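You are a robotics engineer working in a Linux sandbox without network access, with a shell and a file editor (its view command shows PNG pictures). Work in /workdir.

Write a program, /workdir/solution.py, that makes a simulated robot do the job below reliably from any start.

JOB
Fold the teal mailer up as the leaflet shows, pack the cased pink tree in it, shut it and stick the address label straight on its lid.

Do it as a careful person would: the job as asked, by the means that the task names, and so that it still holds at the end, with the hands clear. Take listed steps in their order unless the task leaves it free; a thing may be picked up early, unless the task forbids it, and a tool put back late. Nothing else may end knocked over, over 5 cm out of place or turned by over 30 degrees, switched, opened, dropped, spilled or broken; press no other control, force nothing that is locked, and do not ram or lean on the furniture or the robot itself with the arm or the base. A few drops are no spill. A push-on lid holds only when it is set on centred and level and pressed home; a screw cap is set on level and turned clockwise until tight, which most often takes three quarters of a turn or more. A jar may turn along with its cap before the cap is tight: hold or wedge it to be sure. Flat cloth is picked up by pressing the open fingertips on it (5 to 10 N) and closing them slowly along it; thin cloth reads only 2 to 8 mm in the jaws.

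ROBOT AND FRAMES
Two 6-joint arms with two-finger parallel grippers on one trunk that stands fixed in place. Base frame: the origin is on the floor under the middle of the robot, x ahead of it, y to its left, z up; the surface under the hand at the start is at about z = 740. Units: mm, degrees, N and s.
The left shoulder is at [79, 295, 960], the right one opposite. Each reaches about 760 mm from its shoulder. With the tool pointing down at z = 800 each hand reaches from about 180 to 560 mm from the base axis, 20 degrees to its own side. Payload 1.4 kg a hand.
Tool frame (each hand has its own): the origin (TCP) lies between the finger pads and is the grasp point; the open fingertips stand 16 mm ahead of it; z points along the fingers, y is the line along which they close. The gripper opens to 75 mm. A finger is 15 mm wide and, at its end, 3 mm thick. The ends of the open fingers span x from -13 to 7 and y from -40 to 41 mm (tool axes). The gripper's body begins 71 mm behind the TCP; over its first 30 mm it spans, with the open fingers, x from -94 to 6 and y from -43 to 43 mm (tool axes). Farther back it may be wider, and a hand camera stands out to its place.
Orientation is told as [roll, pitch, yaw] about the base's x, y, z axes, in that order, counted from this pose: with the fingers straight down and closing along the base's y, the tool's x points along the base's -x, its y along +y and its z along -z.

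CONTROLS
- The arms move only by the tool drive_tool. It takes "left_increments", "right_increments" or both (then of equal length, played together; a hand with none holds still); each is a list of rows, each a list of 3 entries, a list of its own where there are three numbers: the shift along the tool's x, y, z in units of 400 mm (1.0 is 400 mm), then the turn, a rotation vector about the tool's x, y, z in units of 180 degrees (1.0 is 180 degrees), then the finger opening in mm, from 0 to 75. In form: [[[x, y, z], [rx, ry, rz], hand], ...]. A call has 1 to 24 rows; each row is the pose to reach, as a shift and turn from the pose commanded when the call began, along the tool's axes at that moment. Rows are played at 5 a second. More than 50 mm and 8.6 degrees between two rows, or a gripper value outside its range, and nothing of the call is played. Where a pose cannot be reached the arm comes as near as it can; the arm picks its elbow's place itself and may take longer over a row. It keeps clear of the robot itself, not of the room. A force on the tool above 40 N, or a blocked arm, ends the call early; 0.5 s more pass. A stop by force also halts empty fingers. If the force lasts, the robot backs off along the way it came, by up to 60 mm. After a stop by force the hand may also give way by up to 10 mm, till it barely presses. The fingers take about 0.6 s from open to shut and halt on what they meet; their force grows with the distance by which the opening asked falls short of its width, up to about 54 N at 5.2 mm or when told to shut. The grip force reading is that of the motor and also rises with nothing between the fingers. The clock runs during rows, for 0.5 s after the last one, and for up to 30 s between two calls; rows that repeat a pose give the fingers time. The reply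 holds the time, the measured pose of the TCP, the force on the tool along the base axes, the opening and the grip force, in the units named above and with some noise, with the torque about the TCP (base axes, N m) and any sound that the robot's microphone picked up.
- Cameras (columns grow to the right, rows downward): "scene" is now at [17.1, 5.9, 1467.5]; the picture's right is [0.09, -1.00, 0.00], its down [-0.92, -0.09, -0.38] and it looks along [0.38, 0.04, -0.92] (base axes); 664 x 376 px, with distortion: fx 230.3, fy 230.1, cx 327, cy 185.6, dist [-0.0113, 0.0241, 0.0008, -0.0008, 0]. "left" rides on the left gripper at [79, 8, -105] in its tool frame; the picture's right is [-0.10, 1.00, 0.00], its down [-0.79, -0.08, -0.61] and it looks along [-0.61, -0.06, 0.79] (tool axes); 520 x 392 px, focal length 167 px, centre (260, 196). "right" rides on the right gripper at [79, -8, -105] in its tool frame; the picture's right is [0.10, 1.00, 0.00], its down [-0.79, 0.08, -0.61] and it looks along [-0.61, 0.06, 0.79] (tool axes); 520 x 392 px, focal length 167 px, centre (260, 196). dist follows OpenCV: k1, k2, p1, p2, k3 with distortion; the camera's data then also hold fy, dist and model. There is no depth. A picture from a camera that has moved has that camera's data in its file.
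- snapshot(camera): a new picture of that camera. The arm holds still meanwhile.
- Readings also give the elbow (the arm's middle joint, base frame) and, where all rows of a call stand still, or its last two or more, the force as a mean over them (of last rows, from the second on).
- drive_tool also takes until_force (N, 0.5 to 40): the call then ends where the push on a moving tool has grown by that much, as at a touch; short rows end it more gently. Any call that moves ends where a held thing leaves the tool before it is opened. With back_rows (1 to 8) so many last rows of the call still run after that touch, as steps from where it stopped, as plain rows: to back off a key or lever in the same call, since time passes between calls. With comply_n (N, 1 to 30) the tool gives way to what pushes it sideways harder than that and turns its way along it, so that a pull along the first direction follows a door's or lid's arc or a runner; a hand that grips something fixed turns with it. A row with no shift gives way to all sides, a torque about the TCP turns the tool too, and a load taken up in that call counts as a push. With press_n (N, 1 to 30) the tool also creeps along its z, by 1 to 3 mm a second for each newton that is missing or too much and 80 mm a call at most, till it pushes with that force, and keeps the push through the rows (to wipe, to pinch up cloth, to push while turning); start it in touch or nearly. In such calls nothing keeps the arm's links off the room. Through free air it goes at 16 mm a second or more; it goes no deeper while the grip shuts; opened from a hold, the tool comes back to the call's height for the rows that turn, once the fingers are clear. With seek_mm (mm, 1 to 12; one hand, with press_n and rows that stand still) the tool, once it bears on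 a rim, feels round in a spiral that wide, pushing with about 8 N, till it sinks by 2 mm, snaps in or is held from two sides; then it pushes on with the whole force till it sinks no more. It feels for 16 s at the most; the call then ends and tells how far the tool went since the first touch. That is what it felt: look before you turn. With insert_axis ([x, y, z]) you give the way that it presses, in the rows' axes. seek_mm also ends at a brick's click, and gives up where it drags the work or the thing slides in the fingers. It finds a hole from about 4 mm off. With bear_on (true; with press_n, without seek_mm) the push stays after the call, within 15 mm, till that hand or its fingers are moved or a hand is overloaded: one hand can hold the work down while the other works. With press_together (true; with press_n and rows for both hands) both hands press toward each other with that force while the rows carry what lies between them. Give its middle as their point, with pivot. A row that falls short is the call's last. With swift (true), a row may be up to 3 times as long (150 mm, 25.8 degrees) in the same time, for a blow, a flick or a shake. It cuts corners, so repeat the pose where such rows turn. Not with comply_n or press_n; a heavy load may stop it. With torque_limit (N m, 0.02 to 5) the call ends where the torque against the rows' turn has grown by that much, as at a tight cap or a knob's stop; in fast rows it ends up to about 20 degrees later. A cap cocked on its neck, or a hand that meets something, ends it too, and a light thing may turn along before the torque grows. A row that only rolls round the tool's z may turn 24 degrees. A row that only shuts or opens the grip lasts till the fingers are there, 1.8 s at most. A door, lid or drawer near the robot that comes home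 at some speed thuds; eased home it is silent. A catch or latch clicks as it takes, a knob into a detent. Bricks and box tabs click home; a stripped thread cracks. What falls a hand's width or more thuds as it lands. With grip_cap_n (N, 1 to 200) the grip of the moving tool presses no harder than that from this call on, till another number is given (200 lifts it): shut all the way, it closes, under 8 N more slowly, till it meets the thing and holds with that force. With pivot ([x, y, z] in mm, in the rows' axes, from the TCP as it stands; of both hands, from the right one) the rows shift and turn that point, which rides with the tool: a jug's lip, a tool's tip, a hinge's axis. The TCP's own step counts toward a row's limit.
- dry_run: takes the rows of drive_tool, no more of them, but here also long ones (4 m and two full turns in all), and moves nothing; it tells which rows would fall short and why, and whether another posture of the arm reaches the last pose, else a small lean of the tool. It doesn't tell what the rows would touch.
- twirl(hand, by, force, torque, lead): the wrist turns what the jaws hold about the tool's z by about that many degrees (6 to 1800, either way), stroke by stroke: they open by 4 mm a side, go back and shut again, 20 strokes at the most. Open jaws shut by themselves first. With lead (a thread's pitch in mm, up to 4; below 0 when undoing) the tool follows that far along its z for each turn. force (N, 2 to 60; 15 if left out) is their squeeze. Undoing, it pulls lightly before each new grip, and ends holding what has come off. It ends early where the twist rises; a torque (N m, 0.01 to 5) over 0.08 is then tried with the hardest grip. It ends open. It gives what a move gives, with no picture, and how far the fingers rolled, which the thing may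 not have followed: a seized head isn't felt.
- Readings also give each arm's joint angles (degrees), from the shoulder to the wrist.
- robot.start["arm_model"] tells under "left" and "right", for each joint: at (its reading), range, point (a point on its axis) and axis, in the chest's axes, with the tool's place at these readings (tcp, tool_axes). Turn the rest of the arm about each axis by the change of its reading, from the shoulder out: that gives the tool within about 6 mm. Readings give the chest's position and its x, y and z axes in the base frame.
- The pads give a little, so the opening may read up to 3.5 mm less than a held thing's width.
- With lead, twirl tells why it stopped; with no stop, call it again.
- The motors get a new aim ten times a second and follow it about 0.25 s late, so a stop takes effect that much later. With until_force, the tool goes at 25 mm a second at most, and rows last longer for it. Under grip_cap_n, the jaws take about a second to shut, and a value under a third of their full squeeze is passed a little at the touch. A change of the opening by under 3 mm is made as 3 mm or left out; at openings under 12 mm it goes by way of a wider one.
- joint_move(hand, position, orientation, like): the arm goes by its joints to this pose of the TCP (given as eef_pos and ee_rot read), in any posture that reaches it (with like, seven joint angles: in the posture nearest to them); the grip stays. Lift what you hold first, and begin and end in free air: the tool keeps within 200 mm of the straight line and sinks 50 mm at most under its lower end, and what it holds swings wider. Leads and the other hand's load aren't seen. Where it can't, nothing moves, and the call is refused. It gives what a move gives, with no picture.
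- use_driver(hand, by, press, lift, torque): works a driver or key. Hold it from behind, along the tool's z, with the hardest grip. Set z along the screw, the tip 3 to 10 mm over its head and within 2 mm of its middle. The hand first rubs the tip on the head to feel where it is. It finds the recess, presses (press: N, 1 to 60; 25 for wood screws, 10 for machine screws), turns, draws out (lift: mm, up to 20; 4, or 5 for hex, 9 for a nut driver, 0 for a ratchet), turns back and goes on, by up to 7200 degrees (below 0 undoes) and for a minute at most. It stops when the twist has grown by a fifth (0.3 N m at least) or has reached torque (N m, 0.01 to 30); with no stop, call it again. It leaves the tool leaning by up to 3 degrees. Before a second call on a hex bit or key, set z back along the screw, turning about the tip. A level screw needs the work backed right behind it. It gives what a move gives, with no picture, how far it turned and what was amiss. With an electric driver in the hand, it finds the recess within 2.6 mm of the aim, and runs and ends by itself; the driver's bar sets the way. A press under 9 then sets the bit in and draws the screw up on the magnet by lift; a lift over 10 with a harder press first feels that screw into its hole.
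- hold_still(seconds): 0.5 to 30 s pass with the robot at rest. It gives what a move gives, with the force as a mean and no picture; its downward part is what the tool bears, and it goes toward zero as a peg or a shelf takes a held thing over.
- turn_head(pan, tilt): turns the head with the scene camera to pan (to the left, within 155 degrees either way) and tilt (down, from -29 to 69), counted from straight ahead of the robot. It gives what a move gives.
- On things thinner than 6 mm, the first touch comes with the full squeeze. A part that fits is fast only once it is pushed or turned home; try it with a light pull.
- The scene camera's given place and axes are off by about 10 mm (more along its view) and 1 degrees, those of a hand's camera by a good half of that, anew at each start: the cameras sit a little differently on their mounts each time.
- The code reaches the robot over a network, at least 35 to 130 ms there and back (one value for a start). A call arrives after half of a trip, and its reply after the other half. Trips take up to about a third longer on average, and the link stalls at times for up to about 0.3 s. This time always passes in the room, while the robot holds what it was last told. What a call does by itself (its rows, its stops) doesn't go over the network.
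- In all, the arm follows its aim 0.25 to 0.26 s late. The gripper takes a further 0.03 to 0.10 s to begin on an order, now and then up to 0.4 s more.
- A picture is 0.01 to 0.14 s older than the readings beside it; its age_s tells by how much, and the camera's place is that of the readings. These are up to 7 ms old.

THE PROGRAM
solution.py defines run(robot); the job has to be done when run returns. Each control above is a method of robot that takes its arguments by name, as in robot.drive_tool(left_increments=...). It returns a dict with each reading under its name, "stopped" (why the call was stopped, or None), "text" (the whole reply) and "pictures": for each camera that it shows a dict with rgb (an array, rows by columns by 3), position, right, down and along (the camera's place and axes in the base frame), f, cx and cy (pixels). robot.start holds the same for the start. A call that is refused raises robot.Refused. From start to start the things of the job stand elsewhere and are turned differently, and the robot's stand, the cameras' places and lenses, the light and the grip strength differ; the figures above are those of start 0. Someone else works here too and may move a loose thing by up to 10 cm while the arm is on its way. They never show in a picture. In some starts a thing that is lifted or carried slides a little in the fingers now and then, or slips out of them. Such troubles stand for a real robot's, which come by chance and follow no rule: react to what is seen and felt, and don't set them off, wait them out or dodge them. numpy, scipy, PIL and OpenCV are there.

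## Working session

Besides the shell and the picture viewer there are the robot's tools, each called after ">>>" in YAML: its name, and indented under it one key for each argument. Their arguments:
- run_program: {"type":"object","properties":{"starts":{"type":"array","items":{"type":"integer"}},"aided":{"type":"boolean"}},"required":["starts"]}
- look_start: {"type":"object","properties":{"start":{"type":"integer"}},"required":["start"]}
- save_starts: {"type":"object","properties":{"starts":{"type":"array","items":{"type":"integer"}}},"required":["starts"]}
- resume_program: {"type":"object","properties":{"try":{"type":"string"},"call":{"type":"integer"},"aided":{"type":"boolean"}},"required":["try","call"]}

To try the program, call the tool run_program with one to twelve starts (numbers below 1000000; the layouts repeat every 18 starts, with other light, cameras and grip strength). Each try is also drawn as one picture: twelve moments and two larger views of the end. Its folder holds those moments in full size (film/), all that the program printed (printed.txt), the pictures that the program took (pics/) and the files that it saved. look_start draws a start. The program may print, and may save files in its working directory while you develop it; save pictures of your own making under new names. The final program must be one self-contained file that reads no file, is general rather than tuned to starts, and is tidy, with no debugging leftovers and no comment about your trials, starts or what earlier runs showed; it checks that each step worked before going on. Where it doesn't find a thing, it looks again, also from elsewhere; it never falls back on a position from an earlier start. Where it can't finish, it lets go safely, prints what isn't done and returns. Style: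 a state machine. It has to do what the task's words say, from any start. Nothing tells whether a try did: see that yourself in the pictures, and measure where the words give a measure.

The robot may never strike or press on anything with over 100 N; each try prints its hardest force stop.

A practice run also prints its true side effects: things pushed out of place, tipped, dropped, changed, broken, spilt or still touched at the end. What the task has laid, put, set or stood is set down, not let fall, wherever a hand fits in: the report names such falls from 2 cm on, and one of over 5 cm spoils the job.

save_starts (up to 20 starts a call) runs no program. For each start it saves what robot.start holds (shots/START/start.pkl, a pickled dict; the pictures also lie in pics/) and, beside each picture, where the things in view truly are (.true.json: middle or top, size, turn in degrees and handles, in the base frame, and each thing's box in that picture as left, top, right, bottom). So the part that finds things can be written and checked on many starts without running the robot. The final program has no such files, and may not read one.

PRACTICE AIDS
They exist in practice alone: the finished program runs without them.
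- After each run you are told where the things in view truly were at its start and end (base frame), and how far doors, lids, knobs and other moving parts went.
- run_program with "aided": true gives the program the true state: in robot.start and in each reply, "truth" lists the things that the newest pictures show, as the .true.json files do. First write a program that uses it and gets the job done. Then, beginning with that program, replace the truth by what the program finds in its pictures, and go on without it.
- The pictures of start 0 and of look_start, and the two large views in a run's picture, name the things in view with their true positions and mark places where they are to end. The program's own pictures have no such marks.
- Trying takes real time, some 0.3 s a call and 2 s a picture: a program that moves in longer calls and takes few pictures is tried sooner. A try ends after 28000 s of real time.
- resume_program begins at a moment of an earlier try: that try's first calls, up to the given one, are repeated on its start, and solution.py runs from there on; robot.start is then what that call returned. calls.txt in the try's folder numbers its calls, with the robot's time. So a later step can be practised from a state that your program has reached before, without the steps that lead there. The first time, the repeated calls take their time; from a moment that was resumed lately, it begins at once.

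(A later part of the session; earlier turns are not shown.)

```bash
cd /workdir; cat src/a_geom.py src/b_mailer.py src/f_plan.py
```

```text
import numpy as np
from scipy.spatial.transform import Rotation

# ---------------------------------------------------------------------------
# Poses: 4 x 4 matrices in mm and degrees; every function takes stacks of them
# ---------------------------------------------------------------------------

TABLE = 740.0
DOWN = np.diag([-1.0, 1.0, -1.0, 1.0])


def vec(*parts):
    return np.stack(np.broadcast_arrays(*parts), -1).astype(float)


def norm(v):
    return np.linalg.norm(v, axis=-1)


def unit(v):
    return v / np.maximum(norm(v), 1e-9)[..., None]


def sind(a):
    return np.sin(np.radians(a))


def cosd(a):
    return np.cos(np.radians(a))


def atand(y, x):
    return np.degrees(np.arctan2(y, x))


def wrap(a, period=360):
    return (a + period / 2) % period - period / 2


def shift(*p):
    p = np.asarray(p[0], float) if len(p) == 1 else vec(*p)
    M = np.tile(np.eye(4), p.shape[:-1] + (1, 1))
    M[..., :3, 3] = p
    return M


def spin(*v):
    """Turn by a rotation vector."""
    v = np.asarray(v[0], float) if len(v) == 1 else vec(*v)
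    M = shift(0 * v)
    if v.size:
        M[..., :3, :3] = Rotation.from_rotvec(np.radians(v).reshape(-1, 3)).as_matrix().reshape(v.shape + (3,))
    return M


def rotvec(M):
    v = Rotation.from_matrix(M[..., :3, :3].reshape(-1, 3, 3)).as_rotvec(degrees=True)
    return v.reshape(M.shape[:-2] + (3,))


def nudge(d, about=(0, 0, 0)):
    """Shift by d[:3] and turn by d[3:6] about a point."""
    return shift(d[..., :3] + about) @ spin(d[..., 3:6]) @ shift(-np.asarray(about, float))


def inv(M):
    return np.linalg.inv(M)


def apply(M, p):
    return np.einsum('...ij,...j->...i', M[..., :3, :3], np.asarray(p, float)) + M[..., :3, 3]


def carry(M, points):
    """Every point by every pose."""
    return points @ np.swapaxes(M[..., :3, :3], -1, -2) + M[..., None, :3, 3]


def blend(A, B, t):
    t = np.asarray(t, float)[..., None]
    return shift(t * (B[:3, 3] - A[:3, 3])) @ A @ spin(t * rotvec(inv(A) @ B))


def on_table(x, y, yaw):
    return shift(x, y, TABLE) @ spin(0, 0, yaw)


def spot(M):
    """x, y and yaw of a pose."""
    return vec(M[..., 0, 3], M[..., 1, 3], atand(M[..., 1, 0], M[..., 0, 0]))


# ---------------------------------------------------------------------------
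# The arms
# ---------------------------------------------------------------------------

SIDE = {'left': 1, 'right': -1}
HAND = {1: 'left', -1: 'right'}
OTHER = {'left': 'right', 'right': 'left'}
Q_MIN = np.array([-148, -88, 2, -88, 2, -118.0])
Q_MAX = np.array([173, 118, 175, 88, 178, 118.0])
STIFFNESS = np.array([75, 75, 77, 10.5, 10.8, 10.5])     # N m / rad of the motors
FLEX = np.array([0, 0.05, 0.06, 0.15, 0.3, 0.1])        # degrees / N m behind the encoders
FRICTION = np.array([0.08, 0.25, 0.18, 0.1, 0.12, 0.1])  # degrees that a joint trails
MASSES = [(1.2, (0, 0, 140)), (1.0, (130, 0, 50)), (0.45, (20, 0, -50)), (0.4, (0, 0, -30)),
          (0.55, (-35, 0, -75))]
UPPER_ARM, FOREARM, FOREARM_RISE = 264.0, np.hypot(245, 60), atand(60, 245)
WRIST_CENTRE = np.array([-44, 0, -166.3])


def shoulder(hand):
    return np.array([60, 300 * SIDE[hand], 960.0])


def links(hand, q):
    """Frames of the upper arm, the forearm, the two wrist links and the tool."""
    s, q = SIDE[hand], np.moveaxis(q, -1, 0)
    upper = shift(shoulder(hand)) @ spin(0, 0, -s * q[0]) @ shift(20, 0, 0) @ spin(0, q[1], 0)
    fore = upper @ shift(0, 0, UPPER_ARM) @ spin(0, q[2] - 90, 0)
    wrist = fore @ shift(245, 0, 60) @ spin(0, q[3] - 90, 0)
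    yoke = wrist @ shift(0, 0, -74) @ spin(s * (q[4] - 90), 0, 0)
    return upper, fore, wrist, yoke, yoke @ spin(0, 0, s * q[5]) @ DOWN @ shift(-WRIST_CENTRE)


def forward(hand, q):
    return links(hand, q)[-1]


def inverse(hand, M):
    """Joint angles for a tool pose; far outside their range where there are none."""
    w = apply(M, WRIST_CENTRE) - shoulder(hand)
    heading = atand(w[..., 1], w[..., 0])
    R = spin(0, 0, -heading) @ M @ DOWN
    pitch, twist = atand(R[..., 0, 2], R[..., 2, 2]), atand(R[..., 1, 0], R[..., 1, 1])
    roll = -np.degrees(np.arcsin(np.clip(R[..., 1, 2], -1, 1)))
    out, up = norm(w[..., :2]) - 20 + 74 * sind(pitch), w[..., 2] + 74 * cosd(pitch)
    span = np.hypot(out, up)
    k = (UPPER_ARM ** 2 + span ** 2 - FOREARM ** 2) / (2 * UPPER_ARM * span)
    lift = atand(out, up) - np.degrees(np.arccos(np.clip(k, -1, 1)))
    droop = FOREARM_RISE - atand(up - UPPER_ARM * cosd(lift), out - UPPER_ARM * sind(lift))
    elbow = droop - lift + 90 - 500 * np.maximum(k - 1, 0)
    s = SIDE[hand]
    return vec(-s * heading, lift, elbow, pitch - droop + 90, 90 + s * roll, s * twist)


def joint_margin(q):
    """Degrees to the nearest joint limit; a stretched elbow counts as one."""
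    stretch = (q[..., 2] - FOREARM_RISE - 12) / 2
    return np.minimum(np.minimum(q - Q_MIN, Q_MAX - q).min(-1), stretch)


def levers(hand, q, point, count=6):
    """Metres that a point moves per radian of each joint."""
    s = SIDE[hand]
    F = links(hand, q)
    axes = [np.array([0, 0, -s]), F[0][..., :3, 1], F[1][..., :3, 1], F[2][..., :3, 1],
            s * F[3][..., :3, 0], s * F[3][..., :3, 2]]
    origins = [shoulder(hand)] + [F[i][..., :3, 3] for i in (0, 1, 2, 3, 3)]
    return np.stack([np.cross(a, point - o) * (i < count) / 1000
                     for i, (a, o) in enumerate(zip(axes, origins))], -2)


def weight_torque(hand, q):
    return sum(9.81 * mass * levers(hand, q, apply(F, centre), i + 2)[..., 2]
               for i, (F, (mass, centre)) in enumerate(zip(links(hand, q), MASSES)))


# Points of the tool: the middle of the shut fingertips, their corner on the camera's side, and the pads' middle.
TIP, HEEL, PAD = np.array([-1, 0, 16.0]), np.array([5, 0, 16.0]), np.array([-5, 0, 0.0])


def posed(point, yaw=0, pitch=0, roll=0, at=TIP):
    """Tool pose with its point `at` on `point`. Unturned, the fingers point down and close along y
    with the camera toward -x; pitch leans the hand toward +x and roll toward -y."""
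    return shift(point) @ spin(0, 0, yaw) @ spin(roll, 0, 0) @ spin(0, pitch, 0) @ DOWN @ shift(-at)


FINGER_BALLS = np.array([(x, y, z, r) for z, y, r, xs in (
    (13, 0, 3.5, (3, -5)), (5, 0, 4.5, (2, -7, -14)), (-6, 1, 6, (1, -10, -21)),
    (-19, 3, 8, (0, -14, -27)), (-34, 6, 10, (-2, -20, -37)), (-52, 11, 13, (-4, -24, -44, -64)))
    for x in xs], float)
BODY_BALLS = np.array(
    [(x, y, -74, 15) for x in (-6, -31, -56, -81) for y in (-31, -10, 10, 31)]
    + [(-82, 0, -93, 17)] + [(-44, 0, z, 33) for z in (-105, -135, -165)]
    + [(x, 0, -113, 13) for x in (0, 20, 40, 60)] + [(86, 0, -114, 25)], float)
ARM_BALLS = [np.array([(0, 0, z, 48) for z in (50, 100, 155, 210, 264)], float),
             np.array([(x, 0, 57, 42) for x in (10, 60, 110, 160, 205)], float),
             np.array([(5, 0, -8, 48), (45, 0, -74, 35), (78, 0, -74, 35)], float)]
FINGERS = 2 * len(FINGER_BALLS)


RADII = np.concatenate([FINGER_BALLS, FINGER_BALLS, BODY_BALLS, *ARM_BALLS])[:, 3]
HAND_BALLS = FINGERS + len(BODY_BALLS)


def hand_balls(M, gap):
    fingers = [carry(M @ shift(0, s * np.asarray(gap) / 2, 0), FINGER_BALLS[:, :3] * (1, s, 1)) for s in (1, -1)]
    return np.concatenate([*fingers, carry(M, BODY_BALLS[:, :3])], -2)


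def arm_balls(hand, q, gap):
    """Centres and radii of balls that cover an arm, the fingers first."""
    F = links(hand, q)
    return np.concatenate([hand_balls(F[-1], gap)] + [carry(M, b[:, :3]) for M, b in zip(F, ARM_BALLS)], -2), RADII
import cv2
from a_geom import *

# ---------------------------------------------------------------------------
# The mailer. Its frame lies on the table under the middle of its bottom, x toward the lid.
# ---------------------------------------------------------------------------

CARD, WALL = 2.6, 60.5   # thickness of the card, height of a finished side


class Panel:
    """A flat piece of card that turns about a crease on its parent; angles count from flat."""

    def __init__(self, name, parent, pivot, axis, outline, holes=()):
        self.name, self.parent = name, parent
        self.pivot, self.axis = np.array([*pivot, CARD / 2]), np.array([*axis, 0.0])
        self.rings = [np.array(ring, float) for ring in (outline, *holes)]
        hull = cv2.convexHull(self.rings[0].astype(np.float32))[:, 0].astype(float)
        step = unit(np.roll(hull, -1, 0) - hull)
        normal = np.c_[step[:, 1], -step[:, 0]]
        self.sides = np.c_[normal, 0 * hull[:, 0], -(normal * hull).sum(1)]
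        self.planes = np.vstack([(0, 0, 1, -CARD), (0, 0, -1, 0), self.sides])
        self.corners = np.c_[hull, np.full(len(hull), CARD / 2)]


def cut_blank():
    def both(half):
        return half + [(x, -y) for x, y in half[::-1]]

    def arc(x, y, r, angles):
        return [(x + r * cosd(a), y + r * sind(a)) for a in angles]

    slots = [[(a * 18.6, b * 78.2), (a * 43.3, b * 78.2), (a * 43.3, b * 82.9), (a * 18.6, b * 82.9)]
             for a in (1, -1) for b in (1, -1)]
    notch, round_end = arc(-116.6, 0, 11, (15, 40, 65, 90)), arc(265.5, 54, 17, (90, 67, 45, 22, 0))
    panels = [
        Panel('bottom', None, (0, 0), (0, 0), both([(-59, 88), (59, 88)]), slots),
        Panel('front', 'bottom', (-59, 0), (0, 1), both(notch + [(-116.6, 84.7), (-59, 84.7)])),
        Panel('back', 'bottom', (59, 0), (0, -1), both([(59, 84.7), (117, 84.7)])),
        Panel('lid', 'back', (117, 0), (0, -1), both([(117, 76.5), (231.5, 76.5)])),
        Panel('tuck', 'lid', (231.5, 0), (0, -1), both([(231.5, 71)] + round_end))]
    ear = [(61.9, 84.7), (61.9, 134), (65.5, 138.1), (98, 138.1), (107.8, 123), (111.8, 112), (114.5, 84.7)]
    wing = [(119, 76.5), (121.7, 87.5), (126.3, 95), (131.5, 100.8), (168, 124.9), (207.6, 124.7), (224.6, 76.5)]
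    for side, s in SIDE.items():
        for name, parent, crease, outline in (
                ('front ear', 'front', 84.7, [(-x, y) for x, y in ear]),
                ('back ear', 'back', 84.7, ear),
                ('outer', 'bottom', 88.2, [(-59.2, 88), (-59.2, 145.5), (59.2, 145.5), (59.2, 88)]),
                ('top', f'{side} outer', 146.1, [(-55.3, 145.5), (-55.3, 152.5), (55.3, 152.5), (55.3, 145.5)]),
                ('inner', f'{side} top', 153, [(-55.3, 152.5), (-52.5, 208.5), (52.5, 208.5), (55.3, 152.5)]),
                ('wing', 'lid', 76.5, wing)):
            panels.append(Panel(f'{side} {name}', parent, (0, s * crease), (s, 0),
                                [(x, s * y) for x, y in outline]))
    return panels


PANELS = cut_blank()
INDEX = {panel.name: i for i, panel in enumerate(PANELS)}
RIDES_ON = np.eye(len(PANELS), dtype=bool)
for _i, _panel in enumerate(PANELS[1:], 1):
    RIDES_ON[_i] |= RIDES_ON[INDEX[_panel.parent]]


def folded(folds):
    """Poses of all panels, each from its place in the flat blank, for these crease angles."""
    own = (shift([p.pivot for p in PANELS]) @ spin(np.array([p.axis for p in PANELS]) * folds[:, None])
           @ shift([-p.pivot for p in PANELS]))
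    for i, panel in enumerate(PANELS[1:], 1):
        own[i] = own[INDEX[panel.parent]] @ own[i]
    return own


def card_distance(frames, points):
    """Distance from points to each panel, the panels first."""
    result = []
    for panel, M in zip(PANELS, inv(frames)):
        local = apply(M, points)
        beside = (local @ panel.sides[:, :3].T + panel.sides[:, 3]).max(-1)
        above = abs(local[..., 2] - CARD / 2) - CARD / 2
        result.append(np.hypot(np.maximum(beside, 0), np.maximum(above, 0)))
    return np.array(result)


def rim_samples(step=3.0):
    """Points along the rims of the panels, with their outward normals, panels and rings."""
    rows = []
    for i, panel in enumerate(PANELS):
        for r, ring in enumerate(panel.rings):
            ends = np.roll(ring, -1, 0)
            outward = np.sign((ring[:, 0] * ends[:, 1] - ring[:, 1] * ends[:, 0]).sum()) * (-1 if r else 1)
            for a, b in zip(ring, ends):
                length, t = norm(b - a), unit(b - a)
                count = max(1, int((length - 2) / step))
                for d in (np.arange(count) + 0.5) / count * max(length - 2, 0) + min(1, length / 2):
                    rows.append((*(a + t * d), 0, outward * t[1], -outward * t[0], 0, i, r))
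    rows = np.array(rows)
    return rows[:, :3], rows[:, 3:6], rows[:, 6].astype(int), rows[:, 7] > 0


RIM, RIM_NORMAL, RIM_PANEL, RIM_IN_SLOT = rim_samples()
from e_body import *

# ---------------------------------------------------------------------------
# Choosing how a hand is turned. Paths are written for the mailer's left side, in its
# frame; for the right side they are mirrored.
# ---------------------------------------------------------------------------

MIRROR = {'left': np.eye(4), 'right': np.diag([1.0, -1.0, 1.0, 1.0])}
SAME_SIDE = {'left': np.arange(len(PANELS)),
             'right': np.array([INDEX[' '.join(OTHER.get(word, word) for word in p.name.split())] for p in PANELS])}
FINGER_DEPTH = np.tile(16 - FINGER_BALLS[:, 2], 2)
ROOM_NEEDED = np.r_[np.interp(FINGER_DEPTH, (3, 11, 22, 68), (-3, -1.5, 0, 4)), np.full(len(BODY_BALLS), 6),
                    np.full(sum(map(len, ARM_BALLS)), 12)]
TIP_CORNERS = np.array([(x, y, 16.0) for x in (-8, 6) for y in (-1.7, 1.7)])
TURNS = np.array([posed((0, 0, 0), yaw, pitch, roll, at=np.zeros(3))
                  for yaw in range(-180, 180, 15) for pitch in range(-60, 61, 10) for roll in range(-60, 61, 10)
                  if np.hypot(pitch, roll) < 66])


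def mirrored(side, poses):
    return MIRROR[side] @ poses @ MIRROR[side]


def pressing(newtons):
    return np.array([0.0, 0.0, -newtons])


def creased(folds, **angles):
    folds = folds.copy()
    for name, angle in angles.items():
        folds[INDEX[name.replace('_', ' ')]] = angle
    return folds


def frame_of(name, folds):
    return folded(folds)[INDEX[name]]


def poking(point, direction, turns=TURNS):
    """Poses of a shut hand, turned every way, whose foremost corner touches a point."""
    corners = carry(turns, TIP_CORNERS)
    depth = corners @ direction
    weight = np.exp(depth - depth.max(-1, keepdims=True))
    middle = (corners * weight[..., None]).sum(-2) / weight.sum(-1, keepdims=True)
    return shift(point - middle - (depth.max(-1) - middle @ direction)[..., None] * direction) @ turns


def crowding(spare):
    return np.exp(-np.maximum(spare, -30) / 3)


class Path:
    """Stages of a move, each with the poses that the tool could take (its ways), its opening and the crease
    angles. The fingers may touch the panels named; at its last stage the hand also keeps clear of the card
    in the passing states.
    A snug path may come that much nearer to the card. A free path may change from one way to another."""

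    def __init__(self, stages, touching=(), free=False, bias=0.0, contact=TIP, press=0, passing=(), snug=0):
        poses, gaps, folds = zip(*stages)
        self.poses = np.array(np.broadcast_arrays(*poses)).reshape(len(stages), -1, 4, 4)
        self.gaps, self.folds = np.array(gaps, float), np.array(folds)
        self.free, self.contact, self.press, self.passing, self.renew = free, contact, press, passing, None
        self.slack, self.cost = np.full((2, *self.poses.shape[:2]), -99.0)
        needed = (RADII + ROOM_NEEDED)[:HAND_BALLS]
        for i, (poses, gap, folds) in enumerate(zip(self.poses, self.gaps, self.folds)):
            centres = hand_balls(poses, gap)
            ways = np.flatnonzero((centres[..., 2] - needed).min(1) > -3)
            centres = centres[ways]
            card = np.min([card_distance(folded(state), centres) for state in self.states(i)], 0) + snug
            card[[INDEX[name] for name in touching], :, :FINGERS] = 99
            spare = np.minimum(card.min(0), centres[..., 2])
            self.slack[i, ways], self.cost[i, ways] = (spare - needed).min(1), crowding(spare - needed).sum(1)
        self.cost += bias
        if not free:
            self.slack[:] = self.slack.min(0)

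    def states(self, i):
        return [self.folds[i], *(self.passing if i == len(self.folds) - 1 else ())]

    def surroundings(self, body, hand, poses, gap):
        """Joint angles, their margins, the arm's balls and their spare room, for poses in the room."""
        q = body.belief.joints(hand, poses)
        margin = joint_margin(q) - 4
        reached = margin > -3
        centres = body.belief.balls(hand, q[reached], gap)[0]
        spare = np.minimum(body.room.obstacles(centres) - np.maximum(ROOM_NEEDED, 5),
                           plate_distance(centres) - ROOM_NEEDED) - RADII
        if self.press:
            command = loaded(hand, q[reached], TIP, pressing(self.press))
            margin[reached] = np.minimum(margin[reached], joint_margin(command) - 3)
            spare = np.minimum(spare, plate_distance(arm_balls(hand, command, gap)[0]) - RADII - 6)
        return q, margin, reached, centres, spare

    def leeway(self, body, hand, side, boxes):
        """Roughly, how much room the joints and the surroundings leave for each of many poses of the mailer."""
        count = len(self.poses)
        best = np.full((len(boxes), 1), 99.0)
        for i in np.unique(np.rint(np.r_[np.linspace(0, count - 1, 5), 1, self.folds.sum(1).argmax()]).astype(int)):
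            ways = np.flatnonzero(self.slack[i] >= 0)
            ways, alive = ways[::1 + len(ways) // 70], best.max(1) > -3
            if not len(ways):
                return np.full(len(boxes), -99.0)
            poses = boxes[alive, None] @ mirrored(side, self.poses[i, ways])
            _, margin, reached, _, spare = self.surroundings(body, hand, poses, self.gaps[i])
            margin[reached] = np.minimum(margin[reached], spare.min(-1, initial=99) / 2)
            stage = np.full((len(boxes), len(ways)), -99.0)
            stage[alive] = margin
            best = np.minimum(best, stage.max(1, keepdims=True) if self.free else stage)
        return best.max(1)


class Plan:
    """The best way along a path for a hand and a pose of the mailer; its slack is below 0 where it is too tight."""

    def __init__(self, body, hand, side, path, box, others):
        self.hand, self.side, self.path, self.belief = hand, side, path, body.belief
        self.slack, self.cost = -99.0, 1e6
        slack, cost = np.full(path.slack.shape, -99.0), np.full(path.slack.shape, 1e6)
        q = np.zeros(slack.shape + (6,))
        for i, box in enumerate(np.broadcast_to(box, (len(slack), 4, 4))):
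            ways = np.flatnonzero((path.slack[i] > -3) & (path.free or slack[:i].min(0, initial=0) > -3))
            q[i, ways], margin, reached, centres, spare = path.surroundings(
                body, hand, box @ mirrored(side, path.poses[i, ways]), path.gaps[i])
            ways, margin = ways[reached], margin[reached]
            if not len(ways):
                return
            other = ball_distance(centres, *(others[i] if isinstance(others, list) else others))
            spare = np.minimum(spare, other - 10 - RADII - ROOM_NEEDED)
            for state in path.states(i):
                card = card_distance(box @ folded(state[SAME_SIDE[side]]), centres[:, HAND_BALLS:]).min(0)
                spare[:, HAND_BALLS:] = np.minimum(spare[:, HAND_BALLS:], card - (RADII + ROOM_NEEDED)[HAND_BALLS:])
            slack[i, ways] = np.minimum(np.minimum(spare.min(1), margin), path.slack[i, ways])
            cost[i, ways] = (path.cost[i, ways] + crowding(spare).sum(1) + crowding(spare.min(1) / 5)
                             + crowding(margin) + 3 * crowding(margin / 2.7) + 30 * (slack[i, ways] < 0))
        self.ways = self.smoothest(cost) if path.free else np.full(len(cost), cost.sum(0).argmin())
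        stages = np.arange(len(cost))
        self.local, self.q = mirrored(side, path.poses[stages, self.ways]), q[stages, self.ways]
        self.contact = apply(MIRROR[side], np.broadcast_to(path.contact, (cost.shape[1], 3))[self.ways[-1]])
        self.slack, self.cost = slack[stages, self.ways].min(), cost[stages, self.ways].mean()
        if norm(rotvec(inv(self.local[:-1]) @ self.local[1:])).max() > 45 and path.free:
            self.slack = -99.0

    def smoothest(self, cost):
        """The cheapest sequence of ways that turns little from stage to stage."""
        kept = np.argsort(cost, 1)[:, :500]
        turns = [self.path.poses[i, ways, :3, :3].reshape(-1, 9) for i, ways in enumerate(kept)]
        total, back = cost[0, kept[0]], []
        for i in range(1, len(cost)):
            angle = np.degrees(np.arccos(np.clip((turns[i] @ turns[i - 1].T - 1) / 2, -1, 1)))
            sums = total + (angle / 12) ** 2 + 1e3 * (angle > 27)
            back.append(sums.argmin(1))
            total = sums.min(1) + cost[i, kept[i]]
        choice = [total.argmin()]
        for link in back[::-1]:
            choice.append(link[choice[-1]])
        return kept[np.arange(len(cost)), choice[::-1]]

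    def refresh(self):
        """Keep the way, but follow the creases as they are now believed to stand."""
        if self.path.renew:
            path = self.path.renew(self.belief.folds[SAME_SIDE[self.side]])
            self.local = mirrored(self.side, path.poses[np.arange(len(self.ways)), self.ways])

    @property
    def poses(self):
        """The poses in the room, for the place where the mailer is now believed to be."""
        return self.belief.box @ self.local

    def balls(self):
        """The arm's balls at each stage."""
        return [self.belief.balls(self.hand, q, gap) for q, gap in zip(self.q, self.path.gaps)]
```

```bash
cd /workdir; cat src/g_paths.py
```

```text
from f_plan import *

# ---------------------------------------------------------------------------
# The paths that fold the mailer
# ---------------------------------------------------------------------------

OVERBEND = 138.0   # card keeps about six tenths of a bend, so a wall bent this far stands nearly upright


def renewable(maker):
    """The path can be made again for other crease angles."""
    def make(folds, *rest, **named):
        path = maker(folds, *rest, **named)
        path.renew = lambda folds: maker(folds, *rest, **named)
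        return path
    return make


def finger_corner(side, gap):
    return HEEL + (0, side * 0.52 * gap, 0)


def choices(*options):
    return grid(*options).T


def pinch_path(folds, point, yaw, inner, width, run_up, crease, touching, pitch, stiff):
    """One finger presses `run_up` short of a point of a crease, the other takes the edge `width` beyond it.
    The hand rolls over and the edge rises with it, while the pressing finger slides into the crease; it must
    not get there first. `inner` is the side of the tool that the pressing finger is on. A stiff crease that
    is still flat wants the whole fingertip against the edge, so a small pitch."""
    def stage(roll, height, short, slack=0):
        gap = (width * cosd(rest) + short + slack - 3) / 1.04
        place = shift(np.add(point, (0, 0, height + 2.5 * sind(roll))))
        pose = place @ posed(apply(spin(0, 0, yaw), (0, inner * short, 0)), yaw, pitch,
                             -inner * roll, finger_corner(inner, gap))
        return pose, gap, creased(folds, **{crease: max(roll, 0) + rest})

    rest = folds[INDEX[crease]]
    shorts = np.linspace(run_up - 1, 0, int((run_up - 1) / 3.2) + 1)
    start = np.linspace(-2.5, 19.5, 12)
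    return Path([stage(-2.5, height, run_up, 7) for height in (40, 6, 0)]
                + [stage(roll, 0, shorts[i * len(shorts) // len(start)]) for i, roll in enumerate(start)]
                + [stage(roll, 0, 0, -4) for roll in np.linspace(21.5, 47, 4)],
                touching, bias=-pitch * (0.15 if stiff and rest < 4 else 0.01),
                contact=finger_corner(inner, width), press=16)


PITCHES = (-1, -5, -10, -17, -25, -35)


def front_pinch(folds):
    along, pitch = choices((-40, 30, 70), PITCHES)
    return pinch_path(folds, vec(-59, along, CARD), -90, 1, 57.6, 16, 'front',
                      ('bottom', 'front', 'left front ear', 'right front ear'), pitch, True)


def back_pinch(folds):
    """The outer finger stands in the notch between an ear and a wing."""
    return pinch_path(folds, (61.9, 105, CARD), -86, -1, 50.8, 14, 'back',
                      ('left outer', 'bottom', 'back', 'left back ear', 'left wing'), np.array(PITCHES), True)


def side_pinch(folds):
    return pinch_path(folds, (-10, 153, CARD), 0, -1, 55.5, 8, 'left inner', ('left outer', 'left top', 'left inner'),
                      np.array(PITCHES), False)


@renewable
def front_roll(folds):
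    """The hand takes the raised front wall and turns with it."""
    def stage(wall, depth, gap, lead=0, back_off=0):
        state = creased(folds, front=wall)
        hold = posed(vec(-59 - depth, along, CARD / 2), -90, pitch, 90 - lead) @ shift(0, 0, -back_off)
        return frame_of('front', state) @ hold, gap, state

    along, pitch = choices((-50, -25, 25, 50, 70), (5, -5, -15, -25, -35, -45))
    rest = folds[INDEX['front']]
    lead = np.clip(75 - rest, 0, 36)
    return Path([stage(rest, 44, 30, lead, 30), stage(rest, 44, 30, lead)]
                + [stage(a, 38, 3) for a in np.linspace(rest + lead, OVERBEND, 8)]
                + [stage(a, 38, 3) for a in np.linspace(OVERBEND, 86, 5)[1:]] + [stage(86, 38, 30, 0, 45)],
                ('front', 'left front ear', 'right front ear'))


@renewable
def back_roll(folds, last=OVERBEND):
    """The hand takes a wing and carries the lid round the back wall's crease, so that the lid stays straight."""
    pitch, bend = choices(np.arange(-15, -80, -5), (0, 12, 25))

    def stage(angle, back_off, gap):
        state = creased(folds, back=angle)
        wing = nudge(vec(0, 0, 0, bend * np.clip((90 - angle) / 60, 0, 1), 0, 0), (0, 76.5, CARD / 2))
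        hold = posed((186, 100, CARD / 2), -90, pitch, -90) @ shift(0, 0, -back_off)
        return frame_of('lid', state) @ wing @ hold, gap, state

    rest = folds[INDEX['back']]
    crease = apply(inv(stage(90, 0, 3)[0]), (59, 85, 59))
    return Path([stage(rest, 50, 36), stage(rest, 0, 36)]
                + [stage(a, 0, 3) for a in np.linspace(rest, last, 12)]
                + [stage(a, 0, 3) for a in np.linspace(last, 0.62 * last, 6)[1:]] + [stage(0.62 * last, 50, 36)],
                ('left wing', 'lid', 'tuck'), bias=bend / 10, contact=crease)


def poke_path(folds, name, point, last):
    """A fingertip pushes a panel round its crease."""
    def stage(angle, away):
        state = creased(folds, **{name: angle})
        M = frame_of(name, state)
        return poking(apply(M, (*point, -away)), M[:3, 2]), 0, state

    rest = folds[INDEX[name]]
    angles = np.linspace(rest, last, int((last - rest) / 19) + 2)
    return Path([stage(rest, 14)] + [stage(a, 0) for a in angles], free=True)


def ear_poke(folds, wall, last=138):
    """The push is low on the ear, where it hardly leans the wall."""
    return poke_path(folds, f'left {wall} ear', (75 if wall == 'back' else -75, 124), last)


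def wall_poke(folds, wall, last=140, along=70):
    return poke_path(folds, wall, (104 if wall == 'back' else -104, along), last)


SIDE_PANELS = ('left outer', 'left top', 'left inner', 'left front ear', 'left back ear')


def top_roll(folds):
    """The side's narrow top bends only if it is clamped. One finger slides under the inner wall as far as the
    top's crease; the hand bends that crease over, and then raises the side."""
    along, pitch = choices((-45, -35, -25, -15), (-10, -16, -22, -28))

    def slide(y, z, gap):
        return posed(vec(along, y, z), 0, pitch, -58, finger_corner(1, gap)), gap, folds

    def clamp(outer, top, gap=3, back_off=0):
        state = creased(folds, left_outer=outer, left_top=top, left_inner=0)
        hold = posed(vec(along, 146.6 + back_off, CARD / 2), 0, pitch, -90, HEEL)
        return frame_of('left top', state) @ hold, gap, state

    return Path([slide(228, 16, 34), slide(212, 5, 34), slide(185, 4, 30), slide(162, 3.5, 16), slide(147, 3.5, 9)]
                + [clamp(*angles) for angles in ((3, 29), (3, 50), (2, 72), (1, 95), (0, 115), (3, 93), (15, 76),
                                                 (30, 68), (45, 62), (58, 56), (32, 60))]
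                + [clamp(32, 60, 24, 70)], SIDE_PANELS, snug=9)


@renewable
def side_close(folds):
    """The open hand straddles the side, leaning out, and its outer finger brings the outer wall upright.
    The inner finger then takes the inner wall round and down; leaning in, the hand seats the tabs."""
    along, pitch = choices((-5, -20, 10), (0, -10, -20, -30, -40))

    def stage(outer, lean=42, gap=75, depth=11, bend=None, clear=0):
        state = creased(folds, left_outer=outer, **({'left_top': 80, 'left_inner': bend} if bend else {}))
        slope = max(outer, 48)
        point = vec(along, 89.5 + 58 * cosd(outer) - depth * cosd(slope) + clear,
                    max(1.3 + 58 * sind(outer) - depth * sind(slope), 3))
        return posed(point, 0, pitch, -lean, finger_corner(1, gap)), gap, state

    rest = folds[INDEX['left outer']]
    start = stage(rest, clear=9)
    return Path([(start[0] @ shift(0, 0, -75), *start[1:]), start] + [stage(a) for a in np.linspace(rest, 90, 5)]
                + [stage(90, *rest) for rest in ((42, 48), (20, 46, 12, 10), (0, 46, 14, 30), (0, 39, 27, 52),
                                                 (0, 29, 36, 70), (-8, 20, 38, 86, 4), (-8, 14, 38, 100, 4),
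                                                 (8, 10, 34, 100), (0, 9, 26, 100), (-14, 9, 26, 100, 3),
                                                 (0, 24, -15, 100))],
                SIDE_PANELS, snug=4, contact=finger_corner(1, 48))


def tuck_grips():
    along, flip, slant = choices((-30, 10, 48), (1, -1), (-30, -15, 0, 15, 30, 45, 60, 75))
    return posed(vec(253 + slant / 10, along, CARD / 2), -90 * flip, -slant * flip, -90 * flip), abs(slant) / 60


@renewable
def tuck_hold(folds, passing=()):
    """The hand takes the tuck flap by its end, which steadies the lid."""
    grips, bias = tuck_grips()
    take = frame_of('tuck', folds) @ grips
    above = shift(48 * frame_of('tuck', folds)[:3, 0]) @ take
    return Path([(above, 34, folds), (take, 34, folds), (take, 3, folds)], ('tuck',), bias=bias, press=6,
                passing=passing, contact=PAD)


def wing_poke(folds):
    return poke_path(folds, 'left wing', (188, 116), 146)


@renewable
def tuck_roll(folds, last=112):
    def stage(tuck, gap, back_off=0):
        state = creased(folds, tuck=tuck)
        return shift(back_off * frame_of('tuck', state)[:3, 0]) @ frame_of('tuck', state) @ grips, gap, state

    (grips, bias), rest = tuck_grips(), folds[INDEX['tuck']]
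    return Path([stage(rest, 34, 48), stage(rest, 34)] + [stage(a, 3) for a in np.linspace(rest, last, 8)]
                + [stage(a, 3) for a in np.linspace(last, 0.6 * last, 4)[1:]] + [stage(0.6 * last, 34, 48)],
                ('tuck',), bias=bias, contact=PAD)


@renewable
def tuck_squeeze(folds):
    """The open hand comes down over the bent tuck flap. One finger leans the lid forward, the other
    takes the flap round, and the two press it flat on the lid."""
    along, flip, pitch = choices((-25, 25), (1, -1), (-40, -25, -10, 5, 20))

    def stage(lid, lean, gap, depth, tuck=None, clear=0):
        state = creased(folds, lid=lid, **({'tuck': tuck} if tuck else {}))
        pose = posed(vec(231.5 - depth, along, -clear), -90 * flip, pitch, -flip * (90 + lean), HEEL)
        return frame_of('lid', state) @ pose @ shift(0, -0.52 * gap * flip, 0), gap, state

    rest = folds[INDEX['lid']]
    return Path([stage(rest, rest - 10, 75, -45, clear=10), stage(rest, rest - 10, 75, 10, clear=10)]
                + [stage(lid, lid - 10, 75, 9) for lid in np.linspace(rest, 48, 4)]
                + [stage(48, *more) for more in ((38, 48, 9), (20, 43, 14, 90), (5, 37, 19, 115), (0, 29, 27, 135),
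                                                 (0, 18, 34, 155), (0, 6, 36, 174), (0, 66, 15, 108))]
                + [stage(20, 0, 66, 15, 108), stage(20, 0, 66, -40, 108, 8)],
                ('lid', 'tuck'), bias=abs(pitch) / 40, contact=PAD)


def lid_poke(folds):
    return poke_path(folds, 'lid', (212, 0), 180 - folds[INDEX['back']])


def hold_path(folds, points, touching, press=15, lean=52, count=1, passing=()):
    """The shut fingers come down on one of the points and stay there for `count` stages."""
    turns = TURNS[TURNS[:, 2, 2] < -cosd(lean)][::3]
    poses = np.concatenate([poking(np.array(point), np.array([0, 0, -1.0]), turns) for point in points])
    return Path([(shift(0, 0, 12) @ poses, 0, folds)] + count * [(poses, 0, folds)], touching, press=press,
                passing=passing)


@renewable
def handle_path(folds, count=2, press=0, passing=()):
    """The hand takes the raised front wall from above, and keeps it upright until `count` stages are over."""
    along, flip, pitch = choices((-50, -38, -26, 26, 38, 55), (1, -1), (-50, -42, -34, -24, -10, 5, 20, 35))
    upright = creased(folds, front=90)
    take, keep = (frame_of('front', state) @ posed(vec(-93, along, CARD / 2), -90 * flip, pitch, 90 * flip)
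                  for state in (folds, upright))
    above = shift(52 * frame_of('front', folds)[:3, :3] @ (-1, 0, 0)) @ take
    return Path([(above, 26, folds), (take, 26, folds)] + (count - 1) * [(keep, 3, upright)],
                ['front'] + [ear for ear in ('left front ear', 'right front ear') if folds[INDEX[ear]] < 20],
                bias=abs(pitch + 10) / 40, press=press, passing=passing, contact=PAD)


def case_path(folds, origin, target, touching=()):
    """The hand comes down on the tree's case, and sets it down elsewhere. Its pitch stays as it is;
    a roll that it needs for reach goes, since the case settles between the pads."""
    flip, pitch, roll, turn = choices((0, 180), np.arange(-40, 41, 10), (0, -12, 12, -24, 24), (0, 180))
    take = origin @ posed((0, 0, 25), flip, pitch, roll, at=PAD)
    put = target @ posed((0, 0, 25), flip + turn, pitch, at=PAD)
    return Path([(take @ shift(0, 0, -70), 75, folds), (take, 75, folds), (put, 66, folds),
                 (shift(0, 0, 75) @ put, 66, folds)], touching, bias=abs(pitch) / 20 + abs(roll) / 3)
```

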